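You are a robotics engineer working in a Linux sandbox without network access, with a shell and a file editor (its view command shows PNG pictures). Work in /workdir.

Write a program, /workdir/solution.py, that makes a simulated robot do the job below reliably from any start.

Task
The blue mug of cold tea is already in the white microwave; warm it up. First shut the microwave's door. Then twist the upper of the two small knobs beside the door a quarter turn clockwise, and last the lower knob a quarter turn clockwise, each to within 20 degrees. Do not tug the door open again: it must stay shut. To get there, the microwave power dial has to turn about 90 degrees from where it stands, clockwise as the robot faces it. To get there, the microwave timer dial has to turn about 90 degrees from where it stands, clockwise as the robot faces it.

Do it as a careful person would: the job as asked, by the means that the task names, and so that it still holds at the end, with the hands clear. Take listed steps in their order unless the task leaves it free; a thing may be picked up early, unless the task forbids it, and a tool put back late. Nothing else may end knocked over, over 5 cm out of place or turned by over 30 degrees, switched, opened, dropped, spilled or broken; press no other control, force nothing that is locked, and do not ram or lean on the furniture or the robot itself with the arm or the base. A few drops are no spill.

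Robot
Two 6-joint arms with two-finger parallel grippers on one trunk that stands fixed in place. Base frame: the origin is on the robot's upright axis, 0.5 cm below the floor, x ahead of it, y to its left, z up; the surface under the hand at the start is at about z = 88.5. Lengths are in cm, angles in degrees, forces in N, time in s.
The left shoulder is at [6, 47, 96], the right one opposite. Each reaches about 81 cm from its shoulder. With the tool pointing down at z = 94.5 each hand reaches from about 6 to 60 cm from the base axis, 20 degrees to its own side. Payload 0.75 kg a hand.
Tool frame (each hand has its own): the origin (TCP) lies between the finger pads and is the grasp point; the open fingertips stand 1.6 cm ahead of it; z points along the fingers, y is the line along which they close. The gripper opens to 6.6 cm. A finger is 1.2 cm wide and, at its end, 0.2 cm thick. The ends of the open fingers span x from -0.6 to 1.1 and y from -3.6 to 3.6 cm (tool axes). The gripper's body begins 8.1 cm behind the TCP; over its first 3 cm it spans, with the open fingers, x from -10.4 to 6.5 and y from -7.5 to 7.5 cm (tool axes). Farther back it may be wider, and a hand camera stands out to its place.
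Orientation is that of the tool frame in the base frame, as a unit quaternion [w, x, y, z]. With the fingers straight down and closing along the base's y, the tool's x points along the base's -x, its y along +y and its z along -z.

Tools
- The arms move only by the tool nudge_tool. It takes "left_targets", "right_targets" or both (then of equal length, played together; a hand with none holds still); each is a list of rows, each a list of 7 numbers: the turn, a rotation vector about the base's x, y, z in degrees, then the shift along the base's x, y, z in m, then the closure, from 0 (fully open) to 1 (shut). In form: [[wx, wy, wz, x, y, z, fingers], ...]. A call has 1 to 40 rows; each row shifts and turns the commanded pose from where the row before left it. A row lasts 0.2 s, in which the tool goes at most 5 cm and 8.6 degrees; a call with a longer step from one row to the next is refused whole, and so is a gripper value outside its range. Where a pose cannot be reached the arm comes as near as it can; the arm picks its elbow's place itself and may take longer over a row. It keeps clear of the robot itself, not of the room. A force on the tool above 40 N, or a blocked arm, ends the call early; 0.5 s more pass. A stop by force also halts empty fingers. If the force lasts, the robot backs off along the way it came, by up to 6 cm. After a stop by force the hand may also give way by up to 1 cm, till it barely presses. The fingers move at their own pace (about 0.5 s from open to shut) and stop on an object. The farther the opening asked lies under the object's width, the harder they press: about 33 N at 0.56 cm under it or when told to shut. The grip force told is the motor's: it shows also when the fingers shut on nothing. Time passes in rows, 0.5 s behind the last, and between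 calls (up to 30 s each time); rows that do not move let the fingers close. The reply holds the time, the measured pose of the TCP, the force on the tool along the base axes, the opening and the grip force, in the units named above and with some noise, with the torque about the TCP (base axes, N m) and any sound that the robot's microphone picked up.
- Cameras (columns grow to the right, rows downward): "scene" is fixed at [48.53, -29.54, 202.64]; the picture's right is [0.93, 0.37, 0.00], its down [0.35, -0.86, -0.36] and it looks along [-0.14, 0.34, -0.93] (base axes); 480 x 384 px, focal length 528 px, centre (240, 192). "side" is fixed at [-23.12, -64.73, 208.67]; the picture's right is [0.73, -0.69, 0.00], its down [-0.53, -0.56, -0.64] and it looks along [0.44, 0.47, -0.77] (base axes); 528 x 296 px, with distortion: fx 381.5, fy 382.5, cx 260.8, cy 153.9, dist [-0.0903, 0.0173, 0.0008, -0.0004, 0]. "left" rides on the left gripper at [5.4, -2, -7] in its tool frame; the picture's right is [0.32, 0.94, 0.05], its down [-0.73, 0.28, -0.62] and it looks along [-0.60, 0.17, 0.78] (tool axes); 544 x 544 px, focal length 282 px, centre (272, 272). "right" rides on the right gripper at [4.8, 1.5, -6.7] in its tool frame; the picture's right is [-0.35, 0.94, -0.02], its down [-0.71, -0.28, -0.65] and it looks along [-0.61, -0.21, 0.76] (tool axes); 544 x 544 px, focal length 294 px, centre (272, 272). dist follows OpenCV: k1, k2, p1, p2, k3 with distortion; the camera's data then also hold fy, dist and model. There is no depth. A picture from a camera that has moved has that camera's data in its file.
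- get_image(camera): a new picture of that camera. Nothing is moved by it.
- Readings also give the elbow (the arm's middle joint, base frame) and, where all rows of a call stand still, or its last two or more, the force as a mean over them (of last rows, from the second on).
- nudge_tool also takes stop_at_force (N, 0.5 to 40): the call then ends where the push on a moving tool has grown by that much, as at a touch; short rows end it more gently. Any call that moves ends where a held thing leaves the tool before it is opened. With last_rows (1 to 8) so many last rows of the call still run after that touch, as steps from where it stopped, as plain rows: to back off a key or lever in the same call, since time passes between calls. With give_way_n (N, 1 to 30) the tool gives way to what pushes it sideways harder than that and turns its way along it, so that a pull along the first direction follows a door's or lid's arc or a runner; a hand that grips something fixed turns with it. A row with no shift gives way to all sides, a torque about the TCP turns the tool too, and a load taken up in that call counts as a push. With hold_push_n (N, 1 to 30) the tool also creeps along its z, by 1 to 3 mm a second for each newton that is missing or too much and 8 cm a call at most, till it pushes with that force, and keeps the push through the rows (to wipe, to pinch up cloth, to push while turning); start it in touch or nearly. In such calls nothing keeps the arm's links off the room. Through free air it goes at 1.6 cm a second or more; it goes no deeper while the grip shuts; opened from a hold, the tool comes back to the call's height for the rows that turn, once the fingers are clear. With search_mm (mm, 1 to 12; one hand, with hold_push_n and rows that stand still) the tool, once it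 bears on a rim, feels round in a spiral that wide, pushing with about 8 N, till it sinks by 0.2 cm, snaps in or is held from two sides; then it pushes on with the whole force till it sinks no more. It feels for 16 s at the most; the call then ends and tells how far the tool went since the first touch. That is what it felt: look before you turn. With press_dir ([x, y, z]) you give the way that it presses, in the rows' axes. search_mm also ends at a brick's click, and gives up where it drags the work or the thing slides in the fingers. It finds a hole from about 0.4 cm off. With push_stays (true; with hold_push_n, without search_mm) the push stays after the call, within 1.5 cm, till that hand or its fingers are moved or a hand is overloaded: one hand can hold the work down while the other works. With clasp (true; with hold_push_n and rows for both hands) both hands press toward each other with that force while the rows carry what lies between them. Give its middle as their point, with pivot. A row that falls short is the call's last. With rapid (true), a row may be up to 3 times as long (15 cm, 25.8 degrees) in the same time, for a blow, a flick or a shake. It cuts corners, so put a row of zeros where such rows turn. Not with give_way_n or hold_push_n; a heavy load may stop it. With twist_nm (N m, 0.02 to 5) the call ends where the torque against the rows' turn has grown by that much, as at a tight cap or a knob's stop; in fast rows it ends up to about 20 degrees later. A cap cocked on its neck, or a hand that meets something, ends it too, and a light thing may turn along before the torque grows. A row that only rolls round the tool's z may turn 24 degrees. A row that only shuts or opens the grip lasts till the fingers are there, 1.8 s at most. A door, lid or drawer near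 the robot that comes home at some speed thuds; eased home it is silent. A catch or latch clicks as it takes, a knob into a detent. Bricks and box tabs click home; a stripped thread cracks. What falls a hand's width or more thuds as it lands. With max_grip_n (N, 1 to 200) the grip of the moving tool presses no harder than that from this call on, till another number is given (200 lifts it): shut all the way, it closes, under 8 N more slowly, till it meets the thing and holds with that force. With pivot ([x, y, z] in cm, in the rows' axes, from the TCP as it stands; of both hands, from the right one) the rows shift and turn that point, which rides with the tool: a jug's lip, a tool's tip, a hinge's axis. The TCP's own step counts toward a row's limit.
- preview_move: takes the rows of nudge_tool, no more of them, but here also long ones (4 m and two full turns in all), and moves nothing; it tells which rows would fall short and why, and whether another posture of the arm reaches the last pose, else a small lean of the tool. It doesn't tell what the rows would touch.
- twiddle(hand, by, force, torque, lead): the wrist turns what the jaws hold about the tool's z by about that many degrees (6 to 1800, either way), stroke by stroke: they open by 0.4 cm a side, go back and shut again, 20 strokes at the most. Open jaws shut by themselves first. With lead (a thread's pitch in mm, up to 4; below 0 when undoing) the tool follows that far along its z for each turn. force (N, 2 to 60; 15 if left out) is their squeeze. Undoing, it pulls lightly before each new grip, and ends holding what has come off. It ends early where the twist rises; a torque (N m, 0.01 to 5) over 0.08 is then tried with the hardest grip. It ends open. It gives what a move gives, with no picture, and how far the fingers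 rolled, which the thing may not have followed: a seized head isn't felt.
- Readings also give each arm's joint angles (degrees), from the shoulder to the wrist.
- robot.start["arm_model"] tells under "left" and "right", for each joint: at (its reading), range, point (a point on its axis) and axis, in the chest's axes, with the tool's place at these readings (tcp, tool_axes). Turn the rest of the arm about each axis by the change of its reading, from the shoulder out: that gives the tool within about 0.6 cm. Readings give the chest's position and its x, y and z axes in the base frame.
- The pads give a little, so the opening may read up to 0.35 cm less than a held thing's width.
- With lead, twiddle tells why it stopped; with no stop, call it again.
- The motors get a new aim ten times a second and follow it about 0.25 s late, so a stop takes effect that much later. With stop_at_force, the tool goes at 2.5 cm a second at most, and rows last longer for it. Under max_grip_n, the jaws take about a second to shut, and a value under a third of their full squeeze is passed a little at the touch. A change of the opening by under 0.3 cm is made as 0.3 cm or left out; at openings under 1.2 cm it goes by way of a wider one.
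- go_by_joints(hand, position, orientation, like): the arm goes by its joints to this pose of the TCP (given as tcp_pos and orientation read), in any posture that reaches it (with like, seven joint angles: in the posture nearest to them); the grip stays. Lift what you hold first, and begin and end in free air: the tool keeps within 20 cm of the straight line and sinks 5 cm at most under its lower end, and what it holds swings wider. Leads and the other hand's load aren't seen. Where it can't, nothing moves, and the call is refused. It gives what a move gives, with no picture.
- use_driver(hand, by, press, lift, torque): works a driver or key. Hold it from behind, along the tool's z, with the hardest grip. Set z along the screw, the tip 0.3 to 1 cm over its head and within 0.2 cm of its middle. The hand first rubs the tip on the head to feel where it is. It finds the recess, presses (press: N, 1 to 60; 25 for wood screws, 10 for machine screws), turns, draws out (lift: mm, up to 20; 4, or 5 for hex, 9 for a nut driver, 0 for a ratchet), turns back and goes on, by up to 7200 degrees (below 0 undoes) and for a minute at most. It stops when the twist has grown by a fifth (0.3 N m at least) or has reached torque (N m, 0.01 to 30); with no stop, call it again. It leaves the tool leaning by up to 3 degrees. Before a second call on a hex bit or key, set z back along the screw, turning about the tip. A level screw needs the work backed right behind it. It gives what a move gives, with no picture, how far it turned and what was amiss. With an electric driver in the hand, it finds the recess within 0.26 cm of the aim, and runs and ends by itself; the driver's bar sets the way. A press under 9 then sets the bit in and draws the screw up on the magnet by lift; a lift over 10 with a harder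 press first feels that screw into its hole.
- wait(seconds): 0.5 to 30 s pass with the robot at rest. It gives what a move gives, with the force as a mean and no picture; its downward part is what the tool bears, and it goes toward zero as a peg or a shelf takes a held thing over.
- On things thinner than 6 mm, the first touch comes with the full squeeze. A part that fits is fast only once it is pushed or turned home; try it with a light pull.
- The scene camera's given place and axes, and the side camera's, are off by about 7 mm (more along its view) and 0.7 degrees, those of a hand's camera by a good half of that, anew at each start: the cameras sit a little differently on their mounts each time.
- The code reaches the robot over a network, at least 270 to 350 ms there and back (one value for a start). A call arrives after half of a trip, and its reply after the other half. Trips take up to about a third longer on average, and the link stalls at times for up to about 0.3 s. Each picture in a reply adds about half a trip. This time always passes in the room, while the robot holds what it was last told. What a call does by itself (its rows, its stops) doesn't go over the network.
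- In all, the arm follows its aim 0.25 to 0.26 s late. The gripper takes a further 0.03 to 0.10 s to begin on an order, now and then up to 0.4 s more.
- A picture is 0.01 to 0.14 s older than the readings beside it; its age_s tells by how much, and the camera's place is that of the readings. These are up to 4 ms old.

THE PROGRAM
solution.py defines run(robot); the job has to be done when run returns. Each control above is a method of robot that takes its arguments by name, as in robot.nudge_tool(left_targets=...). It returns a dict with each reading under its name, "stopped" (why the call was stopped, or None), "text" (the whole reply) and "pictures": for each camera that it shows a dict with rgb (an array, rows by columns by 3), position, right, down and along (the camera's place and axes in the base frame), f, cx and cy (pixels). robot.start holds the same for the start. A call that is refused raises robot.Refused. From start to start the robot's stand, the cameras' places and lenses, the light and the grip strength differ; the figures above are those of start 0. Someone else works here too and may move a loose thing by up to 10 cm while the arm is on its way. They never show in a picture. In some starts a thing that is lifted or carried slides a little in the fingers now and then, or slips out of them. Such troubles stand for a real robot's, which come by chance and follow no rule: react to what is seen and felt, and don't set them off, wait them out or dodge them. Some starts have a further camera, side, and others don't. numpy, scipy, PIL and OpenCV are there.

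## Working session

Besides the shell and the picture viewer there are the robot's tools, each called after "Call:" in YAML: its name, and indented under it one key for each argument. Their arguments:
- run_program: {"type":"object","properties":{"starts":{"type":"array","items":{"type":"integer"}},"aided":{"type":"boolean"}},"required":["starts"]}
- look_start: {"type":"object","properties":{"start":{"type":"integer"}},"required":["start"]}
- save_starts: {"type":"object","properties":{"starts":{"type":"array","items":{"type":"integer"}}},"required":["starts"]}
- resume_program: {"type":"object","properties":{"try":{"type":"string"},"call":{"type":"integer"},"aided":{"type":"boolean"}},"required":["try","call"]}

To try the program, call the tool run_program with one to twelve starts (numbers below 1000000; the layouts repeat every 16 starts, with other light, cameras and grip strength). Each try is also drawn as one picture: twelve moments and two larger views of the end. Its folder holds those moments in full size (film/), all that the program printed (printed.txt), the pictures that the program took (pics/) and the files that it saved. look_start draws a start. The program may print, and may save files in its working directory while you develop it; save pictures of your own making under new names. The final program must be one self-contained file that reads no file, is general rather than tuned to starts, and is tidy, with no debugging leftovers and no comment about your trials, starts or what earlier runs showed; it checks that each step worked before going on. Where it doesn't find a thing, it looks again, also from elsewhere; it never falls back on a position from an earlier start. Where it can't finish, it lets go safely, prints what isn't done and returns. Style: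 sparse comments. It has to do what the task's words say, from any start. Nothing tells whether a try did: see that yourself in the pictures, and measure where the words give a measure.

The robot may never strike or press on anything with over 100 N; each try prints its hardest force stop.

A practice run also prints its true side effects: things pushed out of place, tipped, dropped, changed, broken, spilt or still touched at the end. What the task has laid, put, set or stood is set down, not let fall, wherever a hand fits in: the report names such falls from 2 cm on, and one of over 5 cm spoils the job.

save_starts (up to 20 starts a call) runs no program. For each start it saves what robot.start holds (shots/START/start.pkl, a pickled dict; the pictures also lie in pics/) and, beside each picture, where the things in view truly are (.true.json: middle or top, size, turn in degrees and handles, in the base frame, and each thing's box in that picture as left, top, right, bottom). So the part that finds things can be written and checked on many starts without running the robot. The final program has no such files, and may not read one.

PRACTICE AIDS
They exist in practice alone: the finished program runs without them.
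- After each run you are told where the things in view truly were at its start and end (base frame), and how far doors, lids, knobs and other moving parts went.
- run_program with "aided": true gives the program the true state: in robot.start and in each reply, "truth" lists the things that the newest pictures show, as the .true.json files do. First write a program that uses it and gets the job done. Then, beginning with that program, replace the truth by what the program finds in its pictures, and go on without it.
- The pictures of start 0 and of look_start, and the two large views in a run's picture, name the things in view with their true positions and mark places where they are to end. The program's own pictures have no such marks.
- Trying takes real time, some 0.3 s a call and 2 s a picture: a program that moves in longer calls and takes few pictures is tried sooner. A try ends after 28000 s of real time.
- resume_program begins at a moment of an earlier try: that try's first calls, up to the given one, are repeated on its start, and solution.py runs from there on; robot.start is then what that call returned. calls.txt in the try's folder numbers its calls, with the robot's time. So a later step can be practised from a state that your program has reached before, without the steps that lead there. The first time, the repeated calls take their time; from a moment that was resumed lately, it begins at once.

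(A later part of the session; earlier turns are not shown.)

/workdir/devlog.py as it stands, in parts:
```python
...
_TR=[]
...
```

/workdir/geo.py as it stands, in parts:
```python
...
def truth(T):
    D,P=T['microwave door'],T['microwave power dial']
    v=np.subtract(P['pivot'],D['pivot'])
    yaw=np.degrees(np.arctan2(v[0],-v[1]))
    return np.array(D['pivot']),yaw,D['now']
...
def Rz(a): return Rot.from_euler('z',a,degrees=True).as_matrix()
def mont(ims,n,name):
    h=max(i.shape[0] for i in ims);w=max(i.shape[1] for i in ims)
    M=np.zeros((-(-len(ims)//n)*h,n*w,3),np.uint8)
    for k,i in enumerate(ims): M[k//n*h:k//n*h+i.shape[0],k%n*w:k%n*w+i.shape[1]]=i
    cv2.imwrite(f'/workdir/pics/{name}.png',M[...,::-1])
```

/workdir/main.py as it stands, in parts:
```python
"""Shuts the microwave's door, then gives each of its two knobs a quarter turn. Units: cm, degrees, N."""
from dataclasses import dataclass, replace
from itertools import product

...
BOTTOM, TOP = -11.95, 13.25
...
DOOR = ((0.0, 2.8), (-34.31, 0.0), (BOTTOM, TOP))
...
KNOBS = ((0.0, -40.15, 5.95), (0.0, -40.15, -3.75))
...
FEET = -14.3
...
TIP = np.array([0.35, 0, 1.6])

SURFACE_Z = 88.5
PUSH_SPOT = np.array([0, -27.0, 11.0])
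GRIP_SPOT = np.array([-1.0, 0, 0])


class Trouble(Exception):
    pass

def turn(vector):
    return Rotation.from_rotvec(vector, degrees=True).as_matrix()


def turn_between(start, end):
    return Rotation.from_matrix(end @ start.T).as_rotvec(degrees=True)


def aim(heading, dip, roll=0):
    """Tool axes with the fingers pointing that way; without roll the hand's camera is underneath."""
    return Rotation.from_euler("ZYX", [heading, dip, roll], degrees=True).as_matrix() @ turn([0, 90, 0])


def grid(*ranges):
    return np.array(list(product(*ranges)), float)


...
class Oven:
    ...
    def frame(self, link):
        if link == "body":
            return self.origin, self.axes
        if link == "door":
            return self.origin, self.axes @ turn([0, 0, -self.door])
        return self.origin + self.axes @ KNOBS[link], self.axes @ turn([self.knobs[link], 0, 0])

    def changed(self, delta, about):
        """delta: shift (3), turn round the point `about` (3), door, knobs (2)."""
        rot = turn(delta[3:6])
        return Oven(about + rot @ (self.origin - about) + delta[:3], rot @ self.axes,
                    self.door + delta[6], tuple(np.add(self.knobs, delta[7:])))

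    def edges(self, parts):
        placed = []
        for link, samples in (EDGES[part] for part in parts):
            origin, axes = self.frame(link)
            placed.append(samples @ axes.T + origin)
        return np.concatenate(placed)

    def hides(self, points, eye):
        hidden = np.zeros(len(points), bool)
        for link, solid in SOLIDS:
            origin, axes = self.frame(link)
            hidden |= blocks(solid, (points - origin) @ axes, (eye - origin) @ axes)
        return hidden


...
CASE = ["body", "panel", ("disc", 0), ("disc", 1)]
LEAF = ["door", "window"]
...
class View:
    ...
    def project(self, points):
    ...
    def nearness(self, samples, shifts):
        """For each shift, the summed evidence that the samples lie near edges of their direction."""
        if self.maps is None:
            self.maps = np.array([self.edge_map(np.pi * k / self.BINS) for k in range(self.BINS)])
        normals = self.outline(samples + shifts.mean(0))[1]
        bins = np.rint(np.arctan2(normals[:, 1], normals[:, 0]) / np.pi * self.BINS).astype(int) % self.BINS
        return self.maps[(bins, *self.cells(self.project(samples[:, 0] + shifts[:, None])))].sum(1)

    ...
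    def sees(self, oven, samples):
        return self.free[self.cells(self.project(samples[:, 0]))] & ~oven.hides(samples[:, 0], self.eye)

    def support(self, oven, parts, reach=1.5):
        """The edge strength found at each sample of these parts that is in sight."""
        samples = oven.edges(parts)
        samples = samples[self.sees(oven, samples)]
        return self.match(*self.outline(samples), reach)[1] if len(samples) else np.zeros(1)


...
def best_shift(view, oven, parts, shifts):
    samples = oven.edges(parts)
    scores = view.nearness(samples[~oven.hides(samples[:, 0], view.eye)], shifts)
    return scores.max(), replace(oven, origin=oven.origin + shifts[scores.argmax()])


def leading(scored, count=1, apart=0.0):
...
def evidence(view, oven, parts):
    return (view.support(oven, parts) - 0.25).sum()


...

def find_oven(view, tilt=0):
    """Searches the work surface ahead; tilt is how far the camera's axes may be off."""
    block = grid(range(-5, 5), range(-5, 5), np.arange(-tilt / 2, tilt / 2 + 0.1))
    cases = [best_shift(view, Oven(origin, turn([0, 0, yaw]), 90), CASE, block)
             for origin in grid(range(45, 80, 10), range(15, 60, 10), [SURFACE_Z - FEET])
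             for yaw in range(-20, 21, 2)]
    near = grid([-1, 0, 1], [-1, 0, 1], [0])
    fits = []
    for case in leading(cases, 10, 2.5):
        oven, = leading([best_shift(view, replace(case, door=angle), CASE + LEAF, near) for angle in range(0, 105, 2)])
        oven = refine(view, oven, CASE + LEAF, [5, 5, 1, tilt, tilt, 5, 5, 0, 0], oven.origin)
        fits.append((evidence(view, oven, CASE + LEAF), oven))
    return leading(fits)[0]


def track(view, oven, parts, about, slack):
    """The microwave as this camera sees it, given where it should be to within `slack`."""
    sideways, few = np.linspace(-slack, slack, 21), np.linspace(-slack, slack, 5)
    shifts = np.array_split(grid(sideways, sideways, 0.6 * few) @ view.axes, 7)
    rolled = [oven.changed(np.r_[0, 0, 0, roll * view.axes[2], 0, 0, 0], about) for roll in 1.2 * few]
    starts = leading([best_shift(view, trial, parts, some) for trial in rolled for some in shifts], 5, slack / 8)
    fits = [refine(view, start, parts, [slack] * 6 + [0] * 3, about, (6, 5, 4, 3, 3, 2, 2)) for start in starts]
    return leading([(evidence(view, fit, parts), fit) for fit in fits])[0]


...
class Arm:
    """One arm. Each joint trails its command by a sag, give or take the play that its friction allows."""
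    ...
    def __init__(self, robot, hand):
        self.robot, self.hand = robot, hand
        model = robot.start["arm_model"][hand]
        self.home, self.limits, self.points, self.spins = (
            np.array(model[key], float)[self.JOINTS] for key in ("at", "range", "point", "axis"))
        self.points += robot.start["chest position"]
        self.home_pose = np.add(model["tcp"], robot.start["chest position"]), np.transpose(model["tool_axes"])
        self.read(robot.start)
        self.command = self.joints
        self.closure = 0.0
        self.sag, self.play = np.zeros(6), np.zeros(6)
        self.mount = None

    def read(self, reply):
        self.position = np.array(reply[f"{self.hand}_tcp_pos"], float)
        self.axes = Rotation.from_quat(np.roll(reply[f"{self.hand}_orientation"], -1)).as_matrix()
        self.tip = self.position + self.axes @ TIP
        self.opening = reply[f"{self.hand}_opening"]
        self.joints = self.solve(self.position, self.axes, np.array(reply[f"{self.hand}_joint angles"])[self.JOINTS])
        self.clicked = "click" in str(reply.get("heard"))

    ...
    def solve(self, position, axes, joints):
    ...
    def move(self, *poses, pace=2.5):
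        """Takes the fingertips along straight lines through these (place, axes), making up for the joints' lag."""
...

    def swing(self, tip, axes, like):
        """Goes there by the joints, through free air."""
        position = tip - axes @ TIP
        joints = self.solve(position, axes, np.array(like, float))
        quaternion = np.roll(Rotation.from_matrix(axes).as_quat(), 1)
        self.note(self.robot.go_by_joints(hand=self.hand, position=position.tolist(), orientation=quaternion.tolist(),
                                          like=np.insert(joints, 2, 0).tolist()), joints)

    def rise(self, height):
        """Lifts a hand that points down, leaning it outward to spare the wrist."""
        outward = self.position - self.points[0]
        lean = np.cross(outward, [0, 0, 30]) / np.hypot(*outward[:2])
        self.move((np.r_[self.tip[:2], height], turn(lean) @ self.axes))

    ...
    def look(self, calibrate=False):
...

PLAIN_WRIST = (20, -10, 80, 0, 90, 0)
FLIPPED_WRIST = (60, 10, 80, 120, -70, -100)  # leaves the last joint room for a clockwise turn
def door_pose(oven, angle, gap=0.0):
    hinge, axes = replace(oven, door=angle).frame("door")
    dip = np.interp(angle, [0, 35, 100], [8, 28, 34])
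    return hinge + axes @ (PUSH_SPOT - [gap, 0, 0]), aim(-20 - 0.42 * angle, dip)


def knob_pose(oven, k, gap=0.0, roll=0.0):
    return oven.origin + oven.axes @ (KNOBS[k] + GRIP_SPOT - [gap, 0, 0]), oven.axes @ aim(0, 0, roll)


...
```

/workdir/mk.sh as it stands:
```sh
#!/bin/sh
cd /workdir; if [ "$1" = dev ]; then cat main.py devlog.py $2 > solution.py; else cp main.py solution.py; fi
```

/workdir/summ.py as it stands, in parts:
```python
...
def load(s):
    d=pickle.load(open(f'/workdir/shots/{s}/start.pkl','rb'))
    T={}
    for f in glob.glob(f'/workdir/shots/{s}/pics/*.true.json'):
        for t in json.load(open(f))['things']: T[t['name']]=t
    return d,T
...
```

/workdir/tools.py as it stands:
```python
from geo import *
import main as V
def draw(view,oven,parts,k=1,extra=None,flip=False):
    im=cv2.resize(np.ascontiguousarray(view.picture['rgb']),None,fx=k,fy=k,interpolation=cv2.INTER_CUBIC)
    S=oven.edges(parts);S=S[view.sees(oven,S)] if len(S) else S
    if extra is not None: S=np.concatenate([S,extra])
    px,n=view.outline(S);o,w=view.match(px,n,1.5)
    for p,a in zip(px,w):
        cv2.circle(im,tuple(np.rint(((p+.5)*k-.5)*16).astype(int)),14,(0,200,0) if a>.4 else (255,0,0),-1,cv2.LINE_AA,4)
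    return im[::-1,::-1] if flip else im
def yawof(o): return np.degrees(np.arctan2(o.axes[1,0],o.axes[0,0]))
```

```bash
cd /workdir
cat > t_reach3.py <<'E'
from tools import *
np.set_printoptions(linewidth=200,suppress=True)
class R:
    def __init__(s,d): s.start=d
def path(a,poses):
    q,tip,axes=a.joints,a.tip,a.axes;Q=[]
    for g,A in poses:
        sp=V.turn_between(axes,A)
        for t in np.linspace(0,1,12)[1:]:
            T=V.turn(t*sp)@axes;q=a.solve(tip+t*(g-tip)-T@V.TIP,T,q);Q.append(q)
        tip,axes=g,A
    Q=np.array(Q);return f'{Q.min(0).astype(int)} {Q.max(0).astype(int)}'
def risen(a,h):
    outward=a.position-a.points[0];lean=np.cross(outward,[0,0,30])/np.hypot(*outward[:2])
    return np.r_[a.tip[:2],h],V.turn(lean)@a.axes
for s in ids[:34]:
    d,T=load(s);o,yaw,th=truth(T);ov=V.Oven(o,Rz(yaw),th)
    L,Rr=V.Arm(R(d),'left'),V.Arm(R(d),'right');h=o[2]+22
    p,A=V.door_pose(ov,th,10)
    print(s,L.tip.round()[:2],path(L,[risen(L,h),(p+[0,0,11],A),(p,A)]),'|',path(Rr,[risen(Rr,h),(o+ov.axes@[-20,-40,9],ov.axes@V.aim(0,35))]+[V.knob_pose(ov,k,g,r) for k in(0,1) for g,r in((11,-75),(0,-75),(0,20),(11,20))]))
E
python3 t_reach3.py
```

```text
0 [30. 47.] [-21 -31  80   0  80 -82] [  0 -20 115  56 108   0] | [   0  -30   70 -111   52    0] [ 65  42  96   0 108 151]
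1 [25. 14.] [-38 -27  50   0  85 -97] [ 59  10 102  59 117  59] | [   0  -31   51 -107   51    0] [ 65  52  91   0 108 146]
2 [30. 47.] [-29 -37  83   0  84 -83] [  0 -20 124  57 108   0] | [   0  -31   59 -107   54    0] [ 69  49  93   0 108 147]
3 [30. 47.] [  0 -38  80   0  59 -61] [  3 -17 123  48 114   0] | [  45   -4   43 -120   47   42] [ 61  37 107   0 120 159]
4 [30. 47.] [ -2 -39  81   0  61 -64] [  0 -18 125  50 113   0] | [  52   -4   46 -109   57   35] [ 69  42  95   0 119 150]
5 [30. 47.] [-14 -31  79   0  72 -75] [  0 -20 117  55 108   0] | [   0  -29   57 -108   51    0] [ 63  48  89   0 108 147]
6 [30. 47.] [  0 -49  79 -15  43   0] [ 60 -17 128   0 115  17] | [  49  -10   53 -124   48   48] [ 67  30 117   0 118 163]
7 [30. 18.] [-41 -45  48   0  79 -84] [ 49  10 127  61 118  49] | [   0  -31   51 -104   55    0] [ 72  52  91   0 108 144]
8 [26. 12.] [-31 -26  38   0  83 -92] [ 59  17 109  58 122  59] | [  52   -6   48 -108   59   37] [ 70  40  98   0 118 151]
9 [26. 65.] [-41 -35  79   0  35 -41] [ 22 -13 123  31 112 -19] | [  51   -4   45 -106   58   32] [ 67  45  90   0 118 148]
10 [25. 66.] [-44 -35  80   0  72 -77] [-16 -13 124  56 111 -44] | [  49   -3   45 -110   48   26] [ 64  52  85   0 118 149]
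11 [25. 66.] [-43 -35  79   0  78 -81] [-22 -12 123  56 112 -43] | [   0  -32   64 -109   53    0] [ 67  47  94   0 108 150]
12 [30. 47.] [  0 -34  83  -5  28   0] [ 44 -18 123   0 112   9] | [  49   -9   56 -110   58   39] [ 69  39 100   0 115 153]
13 [30. 47.] [-17 -32  79   0  75 -77] [  0 -20 118  55 108   0] | [   0  -30   65 -106   58    0] [ 68  43  90   0 108 147]
14 [25. 66.] [-44 -39  78   0  39 -44] [ 20 -12 127  32 112 -23] | [  50   -2   41 -110   50   28] [ 65  50  87   0 120 149]
15 [30. 47.] [-34 -29  78   0  94 -91] [  0 -14 107  59 108   0] | [   0  -30   64 -109   52    0] [ 66  44  92   0 108 149]
16 [30. 47.] [-21 -31  79   0  80 -82] [  0 -17 115  56 114   0] | [  49   -1   38 -111   52   34] [ 65  42  96   0 123 151]
17 [25. 66.] [-49 -25  77   0  97 -97] [-38  -7 102  59 113 -45] | [   0  -31   51 -107   51    0] [ 65  52  91   0 108 146]
18 [30. 19.] [-29 -37  52   0  78 -83] [ 49   8 124  57 116  49] | [   0  -31   59 -107   54    0] [ 69  49  93   0 108 147]
19 [30. 47.] [  0 -38  80   0  59 -60] [  3 -17 123  48 114   0] | [  45   -6   49 -120   47   42] [ 61  37 107   0 119 159]
20 [30. 47.] [ -3 -39  81   0  61 -64] [  0 -18 125  50 113   0] | [  52    0   37 -109   57   35] [ 69  42  95   0 122 150]
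21 [30. 47.] [-14 -31  79   0  72 -75] [  0 -20 117  55 108   0] | [   0  -29   57 -108   51    0] [ 63  48  89   0 108 147]
22 [30. 47.] [  0 -49  79 -15  43   0] [ 60 -17 128   0 115  17] | [  49   -6   41 -124   48   48] [ 67  30 117   0 122 163]
23 [25. 14.] [-41 -45  47  -1  79 -84] [ 59  11 127  61 119  59] | [   0  -31   51 -104   55    0] [ 72  52  91   0 108 144]
24 [30. 47.] [-31 -31  81   0  91 -92] [  0 -15 109  58 113   0] | [  49   -7   51 -108   59   37] [ 70  40  98   0 117 151]
25 [30. 47.] [  0 -34  83   0  35 -37] [ 22 -20 123  31 108   0] | [   0  -31   66 -106   58    0] [ 67  45  93   0 108 148]
26 [25. 66.] [-44 -35  79   0  72 -77] [-16 -13 124  56 111 -44] | [  49   -2   42 -110   48   26] [ 64  53  85   0 119 149]
27 [30. 47.] [-22 -35  84   0  78 -81] [  0 -20 123  56 108   0] | [  51   -1   39 -109   53   32] [ 67  47  90   0 120 150]
28 [30. 47.] [  0 -34  83  -5  28   0] [ 44 -20 123   0 108   9] | [  51   -4   46 -110   58   39] [ 69  39 100   0 118 153]
29 [30. 47.] [-17 -31  79   0  75 -77] [  0 -20 118  55 108   0] | [   0  -30   65 -106   58    0] [ 68  43  90   0 108 147]
30 [30. 47.] [  0 -39  83   0  39 -39] [ 20 -20 126  33 108   0] | [  50   -2   41 -110   50   28] [ 65  50  87   0 120 149]
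31 [30. 47.] [-34 -29  78   0  94 -91] [  0 -14 107  59 108   0] | [   0  -29   64 -109   52    0] [ 66  44  92   0 108 149]
32 [30. 47.] [-21 -31  80   0  80 -82] [  0 -20 115  56 108   0] | [   0  -30   70 -111   52    0] [ 65  42  96   0 108 151]
48 [30. 47.] [-21 -31  79   0  80 -82] [  0 -17 115  56 114   0] | [  49   -4   43 -111   52   34] [ 65  42  96   0 121 151]
```

Call:
save_starts:
  starts: [2000,2001,2002,2003,2004,2005,2006,2007,2008,2009,2010,2011,2012,2013,2014,2015,2016,2017,2018,2019]

```text
shots/2000: start.pkl, pics/000_scene.true.json, pics/000_right.true.json, pics/000_left.true.json, pics/000_side.true.json
shots/2001: start.pkl, pics/000_scene.true.json, pics/000_right.true.json, pics/000_left.true.json, pics/000_side.true.json
shots/2002: start.pkl, pics/000_scene.true.json, pics/000_right.true.json, pics/000_left.true.json, pics/000_side.true.json
shots/2003: start.pkl, pics/000_scene.true.json, pics/000_right.true.json, pics/000_left.true.json, pics/000_side.true.json
shots/2004: start.pkl, pics/000_scene.true.json, pics/000_right.true.json, pics/000_left.true.json, pics/000_side.true.json
shots/2005: start.pkl, pics/000_scene.true.json, pics/000_right.true.json, pics/000_left.true.json, pics/000_side.true.json
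shots/2006: start.pkl, pics/000_scene.true.json, pics/000_right.true.json, pics/000_left.true.json, pics/000_side.true.json
shots/2007: start.pkl, pics/000_scene.true.json, pics/000_right.true.json, pics/000_left.true.json, pics/000_side.true.json
shots/2008: start.pkl, pics/000_scene.true.json, pics/000_right.true.json, pics/000_left.true.json, pics/000_side.true.json
shots/2009: start.pkl, pics/000_scene.true.json, pics/000_right.true.json, pics/000_left.true.json, pics/000_side.true.json
shots/2010: start.pkl, pics/000_scene.true.json, pics/000_right.true.json, pics/000_left.true.json, pics/000_side.true.json
shots/2011: start.pkl, pics/000_scene.true.json, pics/000_right.true.json, pics/000_left.true.json, pics/000_side.true.json
shots/2012: start.pkl, pics/000_scene.true.json, pics/000_right.true.json, pics/000_left.true.json, pics/000_side.true.json
shots/2013: start.pkl, pics/000_scene.true.json, pics/000_right.true.json, pics/000_left.true.json, pics/000_side.true.json
shots/2014: start.pkl, pics/000_scene.true.json, pics/000_right.true.json, pics/000_left.true.json, pics/000_side.true.json
shots/2015: start.pkl, pics/000_scene.true.json, pics/000_right.true.json, pics/000_left.true.json, pics/000_side.true.json
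shots/2016: start.pkl, pics/000_scene.true.json, pics/000_right.true.json, pics/000_left.true.json, pics/000_side.true.json
shots/2017: start.pkl, pics/000_scene.true.json, pics/000_right.true.json, pics/000_left.true.json, pics/000_side.true.json
shots/2018: start.pkl, pics/000_scene.true.json, pics/000_right.true.json, pics/000_left.true.json, pics/000_side.true.json
shots/2019: start.pkl, pics/000_scene.true.json, pics/000_right.true.json, pics/000_left.true.json, pics/000_side.true.json
```

Call:
save_starts:
  starts: [2020,2021,2022,2023,2024,2025,2026,2027,2028,2029,2030,2031,2032,2033,2034,2035,2036,2037,2038,2039]

```text
shots/2020: start.pkl, pics/000_scene.true.json, pics/000_right.true.json, pics/000_left.true.json, pics/000_side.true.json
shots/2021: start.pkl, pics/000_scene.true.json, pics/000_right.true.json, pics/000_left.true.json, pics/000_side.true.json
shots/2022: start.pkl, pics/000_scene.true.json, pics/000_right.true.json, pics/000_left.true.json, pics/000_side.true.json
shots/2023: start.pkl, pics/000_scene.true.json, pics/000_right.true.json, pics/000_left.true.json, pics/000_side.true.json
shots/2024: start.pkl, pics/000_scene.true.json, pics/000_right.true.json, pics/000_left.true.json, pics/000_side.true.json
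shots/2025: start.pkl, pics/000_scene.true.json, pics/000_right.true.json, pics/000_left.true.json, pics/000_side.true.json
shots/2026: start.pkl, pics/000_scene.true.json, pics/000_right.true.json, pics/000_left.true.json, pics/000_side.true.json
shots/2027: start.pkl, pics/000_scene.true.json, pics/000_right.true.json, pics/000_left.true.json, pics/000_side.true.json
shots/2028: start.pkl, pics/000_scene.true.json, pics/000_right.true.json, pics/000_left.true.json, pics/000_side.true.json
shots/2029: start.pkl, pics/000_scene.true.json, pics/000_right.true.json, pics/000_left.true.json, pics/000_side.true.json
shots/2030: start.pkl, pics/000_scene.true.json, pics/000_right.true.json, pics/000_left.true.json, pics/000_side.true.json
shots/2031: start.pkl, pics/000_scene.true.json, pics/000_right.true.json, pics/000_left.true.json, pics/000_side.true.json
shots/2032: start.pkl, pics/000_scene.true.json, pics/000_right.true.json, pics/000_left.true.json, pics/000_side.true.json
shots/2033: start.pkl, pics/000_scene.true.json, pics/000_right.true.json, pics/000_left.true.json, pics/000_side.true.json
shots/2034: start.pkl, pics/000_scene.true.json, pics/000_right.true.json, pics/000_left.true.json, pics/000_side.true.json
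shots/2035: start.pkl, pics/000_scene.true.json, pics/000_right.true.json, pics/000_left.true.json, pics/000_side.true.json
shots/2036: start.pkl, pics/000_scene.true.json, pics/000_right.true.json, pics/000_left.true.json, pics/000_side.true.json
shots/2037: start.pkl, pics/000_scene.true.json, pics/000_right.true.json, pics/000_left.true.json, pics/000_side.true.json
shots/2038: start.pkl, pics/000_scene.true.json, pics/000_right.true.json, pics/000_left.true.json, pics/000_side.true.json
shots/2039: start.pkl, pics/000_scene.true.json, pics/000_right.true.json, pics/000_left.true.json, pics/000_side.true.json
```

Call:
save_starts:
  starts: [2040,2041,2042,2043,2044,2045,2046,2047,2048,2049,2050,2051,2052,2053,2054,2055,2056,2063,2065,2071]

```text
shots/2040: start.pkl, pics/000_scene.true.json, pics/000_right.true.json, pics/000_left.true.json, pics/000_side.true.json
shots/2041: start.pkl, pics/000_scene.true.json, pics/000_right.true.json, pics/000_left.true.json, pics/000_side.true.json
shots/2042: start.pkl, pics/000_scene.true.json, pics/000_right.true.json, pics/000_left.true.json, pics/000_side.true.json
shots/2043: start.pkl, pics/000_scene.true.json, pics/000_right.true.json, pics/000_left.true.json, pics/000_side.true.json
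shots/2044: start.pkl, pics/000_scene.true.json, pics/000_right.true.json, pics/000_left.true.json, pics/000_side.true.json
shots/2045: start.pkl, pics/000_scene.true.json, pics/000_right.true.json, pics/000_left.true.json, pics/000_side.true.json
shots/2046: start.pkl, pics/000_scene.true.json, pics/000_right.true.json, pics/000_left.true.json, pics/000_side.true.json
shots/2047: start.pkl, pics/000_scene.true.json, pics/000_right.true.json, pics/000_left.true.json, pics/000_side.true.json
shots/2048: start.pkl, pics/000_scene.true.json, pics/000_right.true.json, pics/000_left.true.json, pics/000_side.true.json
shots/2049: start.pkl, pics/000_scene.true.json, pics/000_right.true.json, pics/000_left.true.json, pics/000_side.true.json
shots/2050: start.pkl, pics/000_scene.true.json, pics/000_right.true.json, pics/000_left.true.json, pics/000_side.true.json
shots/2051: start.pkl, pics/000_scene.true.json, pics/000_right.true.json, pics/000_left.true.json, pics/000_side.true.json
shots/2052: start.pkl, pics/000_scene.true.json, pics/000_right.true.json, pics/000_left.true.json, pics/000_side.true.json
shots/2053: start.pkl, pics/000_scene.true.json, pics/000_right.true.json, pics/000_left.true.json, pics/000_side.true.json
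shots/2054: start.pkl, pics/000_scene.true.json, pics/000_right.true.json, pics/000_left.true.json, pics/000_side.true.json
shots/2055: start.pkl, pics/000_scene.true.json, pics/000_right.true.json, pics/000_left.true.json, pics/000_side.true.json
shots/2056: start.pkl, pics/000_scene.true.json, pics/000_right.true.json, pics/000_left.true.json, pics/000_side.true.json
shots/2063: start.pkl, pics/000_scene.true.json, pics/000_right.true.json, pics/000_left.true.json, pics/000_side.true.json
shots/2065: start.pkl, pics/000_scene.true.json, pics/000_right.true.json, pics/000_left.true.json, pics/000_side.true.json
shots/2071: start.pkl, pics/000_scene.true.json, pics/000_right.true.json, pics/000_left.true.json, pics/000_side.true.json
```

```bash
cd /workdir && cat > t_scene.py <<'E'
import os;os.environ['OMP_NUM_THREADS']=os.environ['OPENBLAS_NUM_THREADS']='1'
from tools import *
import time
cv2.setNumThreads(1)
cam=sys.argv[1];res={}
for s in ids:
    d,T=load(s)
    if cam not in d['pictures']: continue
    try:o,yaw,th=truth(T)
    except KeyError: o,yaw,th=truth(load(s%16)[1])
    v=V.View(d['pictures'][cam]);t=time.time();ov=V.find_oven(v);res[s]=ov
    c,l=v.support(ov,V.CASE),v.support(ov,V.LEAF)
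    e=np.linalg.norm(ov.origin-o);bad=('CASE' if e>2.5 or abs(yawof(ov)-yaw)>2.5 else '')+(' DOOR' if abs(ov.door-th)>3 else '')
    print(s,s%16,'e%.1f y%.1f d%.1f'%(e,yawof(ov)-yaw,ov.door-th),'%.2f/%d %.2f/%d'%(c.mean(),c.sum(),l.mean(),l.sum()),bad,flush=True)
pickle.dump(res,open(f'fit_{cam}.pkl','wb'))
E
(python3 t_scene.py scene > o_scene.txt 2>&1 &  python3 t_scene.py side > o_side.txt 2>&1; wait); wc -l o_s*.txt; echo scene; grep -E 'CASE|DOOR' o_scene.txt; echo; sort -k6 o_scene.txt | head -5; echo; sort -k7 o_scene.txt | head -12; echo side; grep -E 'CASE|DOOR' o_side.txt; echo; sort -k6 o_side.txt | head -5;echo; sort -k7 o_side.txt | head -8
```

```text
  96 o_scene.txt
  96 o_side.txt
 192 total
scene
16 0 e2.7 y-1.7 d-0.9 0.71/228 0.91/198 CASE
24 8 e1.2 y-0.6 d-82.2 0.72/200 0.29/46  DOOR
1000 8 e0.9 y0.4 d-12.6 0.73/207 0.27/16  DOOR
2003 3 e3.3 y-0.5 d0.0 0.72/236 0.66/147 CASE
2023 7 e4.2 y-3.4 d-3.3 0.64/203 0.67/160 CASE DOOR
2024 8 e1.1 y0.1 d-24.6 0.73/220 0.24/27  DOOR
2053 5 e3.1 y-3.1 d-3.0 0.64/204 0.77/191 CASE

2023 7 e4.2 y-3.4 d-3.3 0.64/203 0.67/160 CASE DOOR
2053 5 e3.1 y-3.1 d-3.0 0.64/204 0.77/191 CASE
2028 12 e1.2 y0.5 d0.6 0.68/180 0.83/102 
2011 11 e1.1 y-0.2 d-0.2 0.68/192 0.89/80 
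2021 5 e1.8 y0.3 d-0.1 0.68/210 0.91/200 

2024 8 e1.1 y0.1 d-24.6 0.73/220 0.24/27  DOOR
1000 8 e0.9 y0.4 d-12.6 0.73/207 0.27/16  DOOR
24 8 e1.2 y-0.6 d-82.2 0.72/200 0.29/46  DOOR
2003 3 e3.3 y-0.5 d0.0 0.72/236 0.66/147 CASE
2023 7 e4.2 y-3.4 d-3.3 0.64/203 0.67/160 CASE DOOR
2039 7 e1.2 y0.3 d-0.0 0.69/247 0.70/187 
23 7 e1.4 y0.0 d0.0 0.70/263 0.72/193 
2050 2 e2.0 y-0.1 d-0.6 0.71/264 0.73/196 
18 2 e1.3 y0.3 d-0.8 0.75/276 0.74/197 
11 11 e0.9 y-0.1 d-0.2 0.70/208 0.75/124 
2016 0 e1.6 y0.5 d0.5 0.76/268 0.75/200 
2007 7 e2.4 y-0.6 d-1.1 0.79/319 0.76/183 
side
23 7 e16.8 y3.9 d-70.2 0.43/198 0.69/121 CASE DOOR

23 7 e16.8 y3.9 d-70.2 0.43/198 0.69/121 CASE DOOR
32 0 e1.1 y0.2 d-0.7 0.56/267 0.88/236 
48 0 e0.9 y-0.4 d-0.4 0.57/248 0.40/92 
2055 7 e0.6 y-0.3 d-0.1 0.58/275 0.76/203 
2029 13 e0.2 y-0.1 d0.0 0.59/279 0.88/235 

48 0 e0.9 y-0.4 d-0.4 0.57/248 0.40/92 
2038 6 e0.9 y-0.1 d-0.2 0.64/301 0.61/164 
2034 2 e1.9 y0.5 d-0.4 0.63/295 0.68/181 
23 7 e16.8 y3.9 d-70.2 0.43/198 0.69/121 CASE DOOR
2023 7 e1.3 y-0.4 d-0.1 0.68/317 0.69/186 
2001 1 e0.6 y0.1 d-0.8 0.65/303 0.72/193 
12 12 e0.6 y-0.2 d0.5 0.62/256 0.73/173 
7 7 e0.8 y0.1 d-0.5 0.66/311 0.73/194 
```

```bash
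cd /workdir && python3 - <<'E'
from tools import *
F=pickle.load(open('fit_scene.pkl','rb'));G=pickle.load(open('fit_side.pkl','rb'));ims=[]
for s in (16,2003,2023,2053,2024):
    d,T=load(s);o,yaw,th=truth(T);v=V.View(d['pictures']['scene']);ov=F[s]
    t=V.find_oven(v,1)
    print(s,(ov.origin-o).round(1),(ov.frame(0)[0]-V.Oven(o,Rz(yaw)).frame(0)[0]).round(1),'tilt1',(t.origin-o).round(1),V.turn_between(Rz(yaw),t.axes).round(1),round(t.door-th,1),v.support(t,V.CASE).mean().round(2),v.support(t,V.LEAF).mean().round(2))
    ims.append(draw(v,ov,V.CASE+V.LEAF,1.3))
v=V.View(load(23)[0]['pictures']['side']);ims.append(draw(v,G[23],V.CASE+V.LEAF,1.18))
mont(ims,3,'a')
for n,X in(('scene',F),('side',G)):
    E=np.array([np.r_[X[s].origin-truth(load(s)[1])[0],yawof(X[s])-truth(load(s)[1])[1]] for s in X if s!=23]);print(n,E.mean(0).round(2),E.std(0).round(2),np.abs(E).max(0).round(1))
E
```

```text
16 [ 1.5 -1.4  1.8] [ 0.2 -1.3  1.8] tilt1 [ 1.5 -1.3  1.8] [-0.1  0.1 -1.8] -1.0 0.71 0.91
2003 [-1.1 -3.1 -0.6] [-1.4 -3.1 -0.6] tilt1 [-1.2 -3.2 -1.2] [-0.9 -0.1 -0.3] 0.2 0.73 0.8
2023 [ 3.6 -0.8  1.9] [ 1.3 -0.8  1.9] tilt1 [ 1.8 -0.8  0.9] [-0.5 -0.7 -0.7] -0.3 0.79 0.83
2053 [2.4 1.9 0.4] [0.2 2.  0.4] tilt1 [ 0.3  1.  -1.3] [-2.1  0.2 -0. ] -0.5 0.68 0.84
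2024 [-0.   0.7  0.8] [0.  0.7 0.8] tilt1 [0.2 0.2 0.2] [0.2 0.1 0. ] -24.5 0.74 0.21
scene [-0.06 -0.05  0.26 -0.08] [0.91 0.86 0.73 0.66] [3.6 3.1 1.9 3.4]
side [-0.1  -0.18  0.17 -0.01] [0.57 0.53 0.56 0.28] [1.8 1.6 1.9 0.7]
```

View /workdir/pics/a.png

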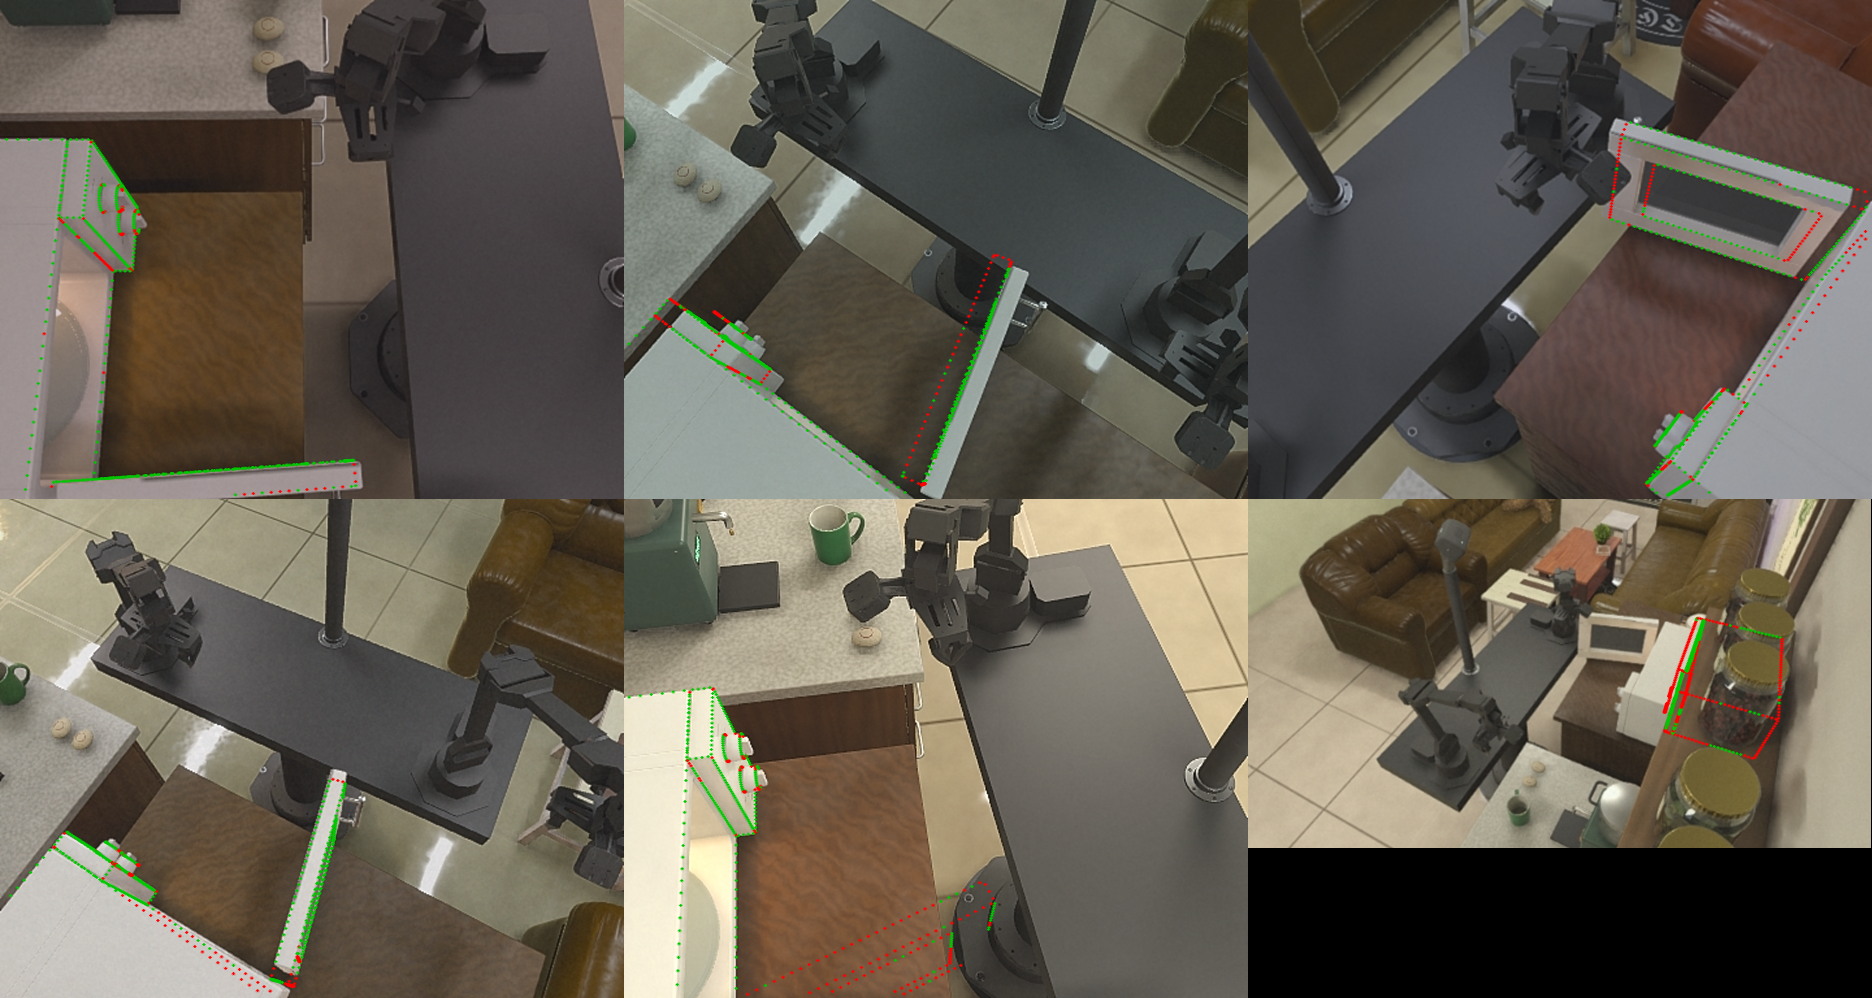

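```bash
cd /workdir && python3 - <<'E'
s=open('main.py').read()
s=s.replace('''    def support(self, oven, parts, reach=1.5):
        """The edge strength found at each sample of these parts that is in sight."""
        samples = oven.edges(parts)
        samples = samples[self.sees(oven, samples)]
''','''    def thinned(self, samples):
        """Counts edges that coincide in the picture only once."""
        cells = np.rint(self.project(samples[:, 0]) / 3) @ [1, 1e6]
        return samples[np.unique(cells, return_index=True)[1]]

    def support(self, oven, parts, reach=1.5):
        """The edge strength found at each sample of these parts that is in sight."""
        samples = oven.edges(parts)
        samples = self.thinned(samples[self.sees(oven, samples)])
''')
s=s.replace('''view.nearness(samples[~oven.hides(samples[:, 0], view.eye)], shifts)''','''view.nearness(view.thinned(samples[~oven.hides(samples[:, 0], view.eye)]), shifts)''')
s=s.replace('''def find_oven(view, tilt=0):
    """Searches the work surface ahead; tilt is how far the camera's axes may be off."""
    block = grid(range(-5, 5), range(-5, 5), np.arange(-tilt / 2, tilt / 2 + 0.1))''','''def find_oven(view, tilt=1):
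    """Searches the work surface ahead; tilt is how far the camera's axes may be off."""
    block = grid(range(-5, 5), range(-5, 5), range(-(tilt // 2), tilt // 2 + 1))''')
open('main.py','w').write(s)
E
cat > rep.sh <<'E'
for c in scene side; do echo $c; grep -E 'CASE|DOOR' o_$c.txt; echo; sort -k6 o_$c.txt | head -3; echo; sort -k7 o_$c.txt | head -6; done
python3 - <<'F'
from tools import *
for n in('scene','side'):
    X=pickle.load(open(f'fit_{n}.pkl','rb'))
    E=np.array([np.r_[X[s].origin-truth(load(s)[1])[0],V.turn_between(Rz(truth(load(s)[1])[1]),X[s].axes)] for s in X if s!=23]);print(n,E.mean(0).round(2),E.std(0).round(2),np.abs(E).max(0).round(1))
F
E
(python3 t_scene.py scene > o_scene.txt 2>&1 &  python3 t_scene.py side > o_side.txt 2>&1; wait); sh rep.sh
```

```text
scene
24 8 e2.2 y0.9 d-81.2 0.77/140 0.28/42  DOOR
1000 8 e1.0 y0.3 d-13.7 0.81/140 0.34/16  DOOR
2024 8 e0.6 y0.1 d-4.1 0.82/164 0.15/2  DOOR

2028 12 e0.8 y1.5 d-0.2 0.73/116 0.84/62 
2011 11 e0.9 y-0.3 d-0.2 0.74/144 0.93/49 
2037 5 e1.2 y-0.2 d0.3 0.76/123 0.91/71 

2024 8 e0.6 y0.1 d-4.1 0.82/164 0.15/2  DOOR
24 8 e2.2 y0.9 d-81.2 0.77/140 0.28/42  DOOR
1000 8 e1.0 y0.3 d-13.7 0.81/140 0.34/16  DOOR
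23 7 e1.4 y0.1 d-0.1 0.79/202 0.73/189 
2039 7 e1.2 y0.3 d-0.2 0.78/180 0.74/171 
2007 7 e2.5 y-0.6 d-0.5 0.88/193 0.76/162 
side

23 7 e1.1 y-0.0 d0.3 0.47/77 0.86/115 
2055 7 e0.5 y-0.2 d-0.1 0.64/207 0.77/176 
32 0 e1.1 y-0.1 d-0.2 0.64/215 0.89/208 

48 0 e0.9 y-0.1 d-0.3 0.65/191 0.39/89 
2038 6 e1.0 y-0.2 d-0.1 0.73/229 0.63/133 
2034 2 e1.9 y0.4 d-0.4 0.76/205 0.69/128 
2023 7 e1.4 y-0.4 d-0.1 0.77/243 0.70/153 
2001 1 e0.5 y0.1 d0.3 0.74/224 0.72/143 
12 12 e0.6 y-0.2 d-0.3 0.72/184 0.72/151 
scene [-0.13 -0.02  0.2  -0.1   0.1  -0.  ] [0.84 0.81 0.71 0.39 0.38 0.47] [2.3 2.2 1.9 1.1 1.1 1.5]
side [-0.1  -0.21  0.15 -0.09 -0.12 -0.04] [0.58 0.56 0.56 0.26 0.25 0.28] [1.8 1.6 2.  0.8 0.9 0.8]
```

```bash
cd /workdir && python3 - <<'E'
s=open('main.py').read()
s=s.replace('''from dataclasses import dataclass, replace
''','''from contextlib import suppress
from dataclasses import dataclass, replace
from functools import partial
''')
s=s.replace('''SURFACE_Z = 88.5
PUSH_SPOT = np.array([0, -27.0, 11.0])
GRIP_SPOT = np.array([-1.0, 0, 0])
''','''SURFACE_Z = 88.5
TRAVEL_Z = SURFACE_Z - FEET + TOP + 9
PUSH_HEIGHT = 11.0
GRIP_SPOT = np.array([-1.0, 0, 0])
GRIP_ROLL = -75.0  # leaves the wrist room for the clockwise turn
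QUARTER = 90.0
''')
a=s.index('    def swing(self');b=s.index('    def rise(self')
s=s[:a]+'''    def reaches(self, poses):
        """Whether the fingertips can follow these poses with the elbow bent and no joint near its end."""
        joints = self.joints
        for tip, axes in poses:
            try:
                joints = self.solve(tip - axes @ TIP, axes, joints)
            except Trouble:
                return False
            if joints[2] < 45 or np.any((joints < self.limits[:, 0] + 5) | (joints > self.limits[:, 1] - 5)):
                return False
        return True

    def back_off(self, distance):
        self.move((self.tip - distance * self.axes[:, 2], self.axes), pace=1.5)

'''+s[b:]
s=s.replace('''    def rise(self, height):''','''    def rise(self):''').replace("np.r_[self.tip[:2], height]","np.r_[self.tip[:2], TRAVEL_Z]")
s=s.replace('''        self.clicked = "click" in str(reply.get("heard"))''','''        self.clicked |= "click" in str(reply.get("heard"))''').replace('''        self.read(robot.start)
''','''        self.clicked = False
        self.read(robot.start)
''')
s=s.replace('''        fits.append((evidence(view, oven, CASE + LEAF), oven))
    return leading(fits)[0]
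''','''        fits.append((evidence(view, oven, CASE + LEAF), oven))
    return leading(fits)[0]


def door_angle(view, oven):
    return max(np.arange(-3, 12, 0.25), key=lambda angle: evidence(view, replace(oven, door=angle), LEAF))
''')
s=s.replace('''    def edges(self, parts):''','''    def turned(self, vector, about):
        return self.changed(np.r_[0, 0, 0, vector, 0, 0, 0], about)

    def edges(self, parts):''')
s=s.replace("oven.changed(np.r_[0, 0, 0, roll * view.axes[2], 0, 0, 0], about)","oven.turned(roll * view.axes[2], about)")
a=s.index('PLAIN_WRIST = ')
s=s[:a]+'''LEFT_REST = np.array([30, 42, TRAVEL_Z]), aim(-10, 55)
RIGHT_REST = np.array([28, -30, TRAVEL_Z]), aim(35, 55)
LEFT_LOOKOUT = np.array([26, 38, TRAVEL_Z + 22]), aim(-30, 35, -160)
RIGHT_LOOKOUT = np.array([30, -12, TRAVEL_Z + 18]), aim(50, 30, 160)


def door_pose(oven, radius, angle, gap=0.0, lift=0.0):
    hinge, axes = replace(oven, door=angle).frame("door")
    dip = np.interp(angle, [0, 35, 100], [8, 28, 34])
    return hinge + axes @ [-gap, -radius, PUSH_HEIGHT + lift], aim(-20 - 0.47 * angle, dip)


def panel_pose(oven, gap=20.0):
    return oven.origin + oven.axes @ [-gap, KNOBS[0][1], 9], oven.axes @ aim(0, 35)


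def knob_pose(oven, k, gap=0.0, roll=GRIP_ROLL):
    return oven.origin + oven.axes @ (KNOBS[k] + GRIP_SPOT - [gap, 0, 0]), oven.axes @ aim(0, 0, roll)


class Job:
    def __init__(self, robot):
        self.robot = robot
        self.left, self.right = Arm(robot, "left"), Arm(robot, "right")
        self.oven = self.seen = None


def run(robot):
    pass
'''
open('main.py','w').write(s)
E
cat > x1.py <<'E'

def _run(robot):
    job=Job(robot);L,R=job.left,job.right
    L.rise();R.rise()
    L.move(LEFT_REST,LEFT_LOOKOUT);v=L.look();_TR.append((v.picture,v.free));L.move(LEFT_REST)
    R.move(RIGHT_REST,RIGHT_LOOKOUT);v=R.look();_TR.append((v.picture,v.free))
E
./mk.sh dev x1.py; python3 - <<'E'
exec(open('t_reach3.py').read().split('for s in ids')[0])
for s in (0,1,8,9,16):
    d,T=load(s);L,Rr=V.Arm(R(d),'left'),V.Arm(R(d),'right')
    print(path(L,[risen(L,125),V.LEFT_REST,V.LEFT_LOOKOUT,V.LEFT_REST]),path(Rr,[risen(Rr,125),V.RIGHT_REST,V.RIGHT_LOOKOUT,V.RIGHT_REST]))
for n in('scene','side'):
    X=pickle.load(open(f'fit_{n}.pkl','rb'));E=[]
    for s,ov in X.items():
        d,T=load(s);o,yaw,th=truth(T);l=ov.turned(np.degrees(np.cross(ov.axes[:,2],[0,0,1])),np.array(d['pictures'][n]['position']))
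        E.append(np.r_[ov.origin-o,l.origin-o])
    print(np.std(E,0).round(2),np.abs(E).max(0).round(1))
E
```

```text
Traceback (most recent call last):
  File "<stdin>", line 4, in <module>
  File "<string>", line 10, in path
  File "/workdir/main.py", line 425, in solve
    raise Trouble(f"a pose is out of the {self.hand} arm's reach")
main.Trouble: a pose is out of the left arm's reach
```

```bash
cd /workdir && python3 - <<'E'
s=open('main.py').read()
a=s.index('LEFT_LOOKOUT = ');b=s.index('\n\ndef door_pose')
s=s[:a]+'''LEFT_LOOKOUT = [(np.array([24, 40, TRAVEL_Z + 10]), aim(-30, 30, roll)) for roll in (0, -140)]
RIGHT_LOOKOUT = [(np.array([28, -20, TRAVEL_Z + 10]), aim(50, 25, roll)) for roll in (0, 155)]
'''+s[b:]
open('main.py','w').write(s)
E
cat > x1.py <<'E'

def _run(robot):
    job=Job(robot);L,R=job.left,job.right
    L.rise();R.rise()
    L.move(*LEFT_LOOKOUT);v=L.look();_TR.append((v.picture,v.free));L.move(LEFT_LOOKOUT[0])
    R.move(*RIGHT_LOOKOUT);v=R.look();_TR.append((v.picture,v.free))
E
./mk.sh dev x1.py; python3 - <<'E'
exec(open('t_reach3.py').read().split('for s in ids')[0])
for s in (0,1,8,9,16):
    d,T=load(s);L,Rr=V.Arm(R(d),'left'),V.Arm(R(d),'right')
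    print(path(L,[risen(L,125),*V.LEFT_LOOKOUT,V.LEFT_LOOKOUT[0]]),path(Rr,[risen(Rr,125),*V.RIGHT_LOOKOUT]))
for n in('scene','side'):
    X=pickle.load(open(f'fit_{n}.pkl','rb'));E=[]
    for s,ov in X.items():
        d,T=load(s);o,yaw,th=truth(T);l=ov.turned(np.degrees(np.cross(ov.axes[:,2],[0,0,1])),np.array(d['pictures'][n]['position']))
        E.append(np.r_[ov.origin-o,l.origin-o])
    print(np.std(E,0).round(2),np.abs(E).max(0).round(1))
E
```

```text
[-55 -42  79   0  95 -38] [  0 -20  89  66 110  98] [  0 -32  76  -5  63   0] [ 51 -20  89   0 108 156]
[-55 -42  49 -14  87 -39] [ 59  10  80  66 117  98] [  0 -32  76  -5  62   0] [ 51 -20  90   0 108 156]
[-55 -42  38 -15  87 -39] [ 59  17  80  67 122  98] [ 50 -27  48 -10  63   1] [ 61  10  79   0 118 156]
[-55 -42  75   0  99 -44] [-41 -12  80  66 112  98] [ 50 -27  45 -10  63   1] [ 61  13  79   0 119 156]
[-55 -42  79   0  95 -39] [  0 -17  81  66 114  98] [ 50 -27  38 -10  62   1] [ 61  16  79   0 122 156]
[0.84 0.81 0.72 0.6  0.56 0.7 ] [2.3 2.2 1.9 1.7 1.7 2. ]
[0.58 0.56 0.56 0.52 0.48 0.47] [1.8 1.6 2.  1.5 1.3 1.6]
```

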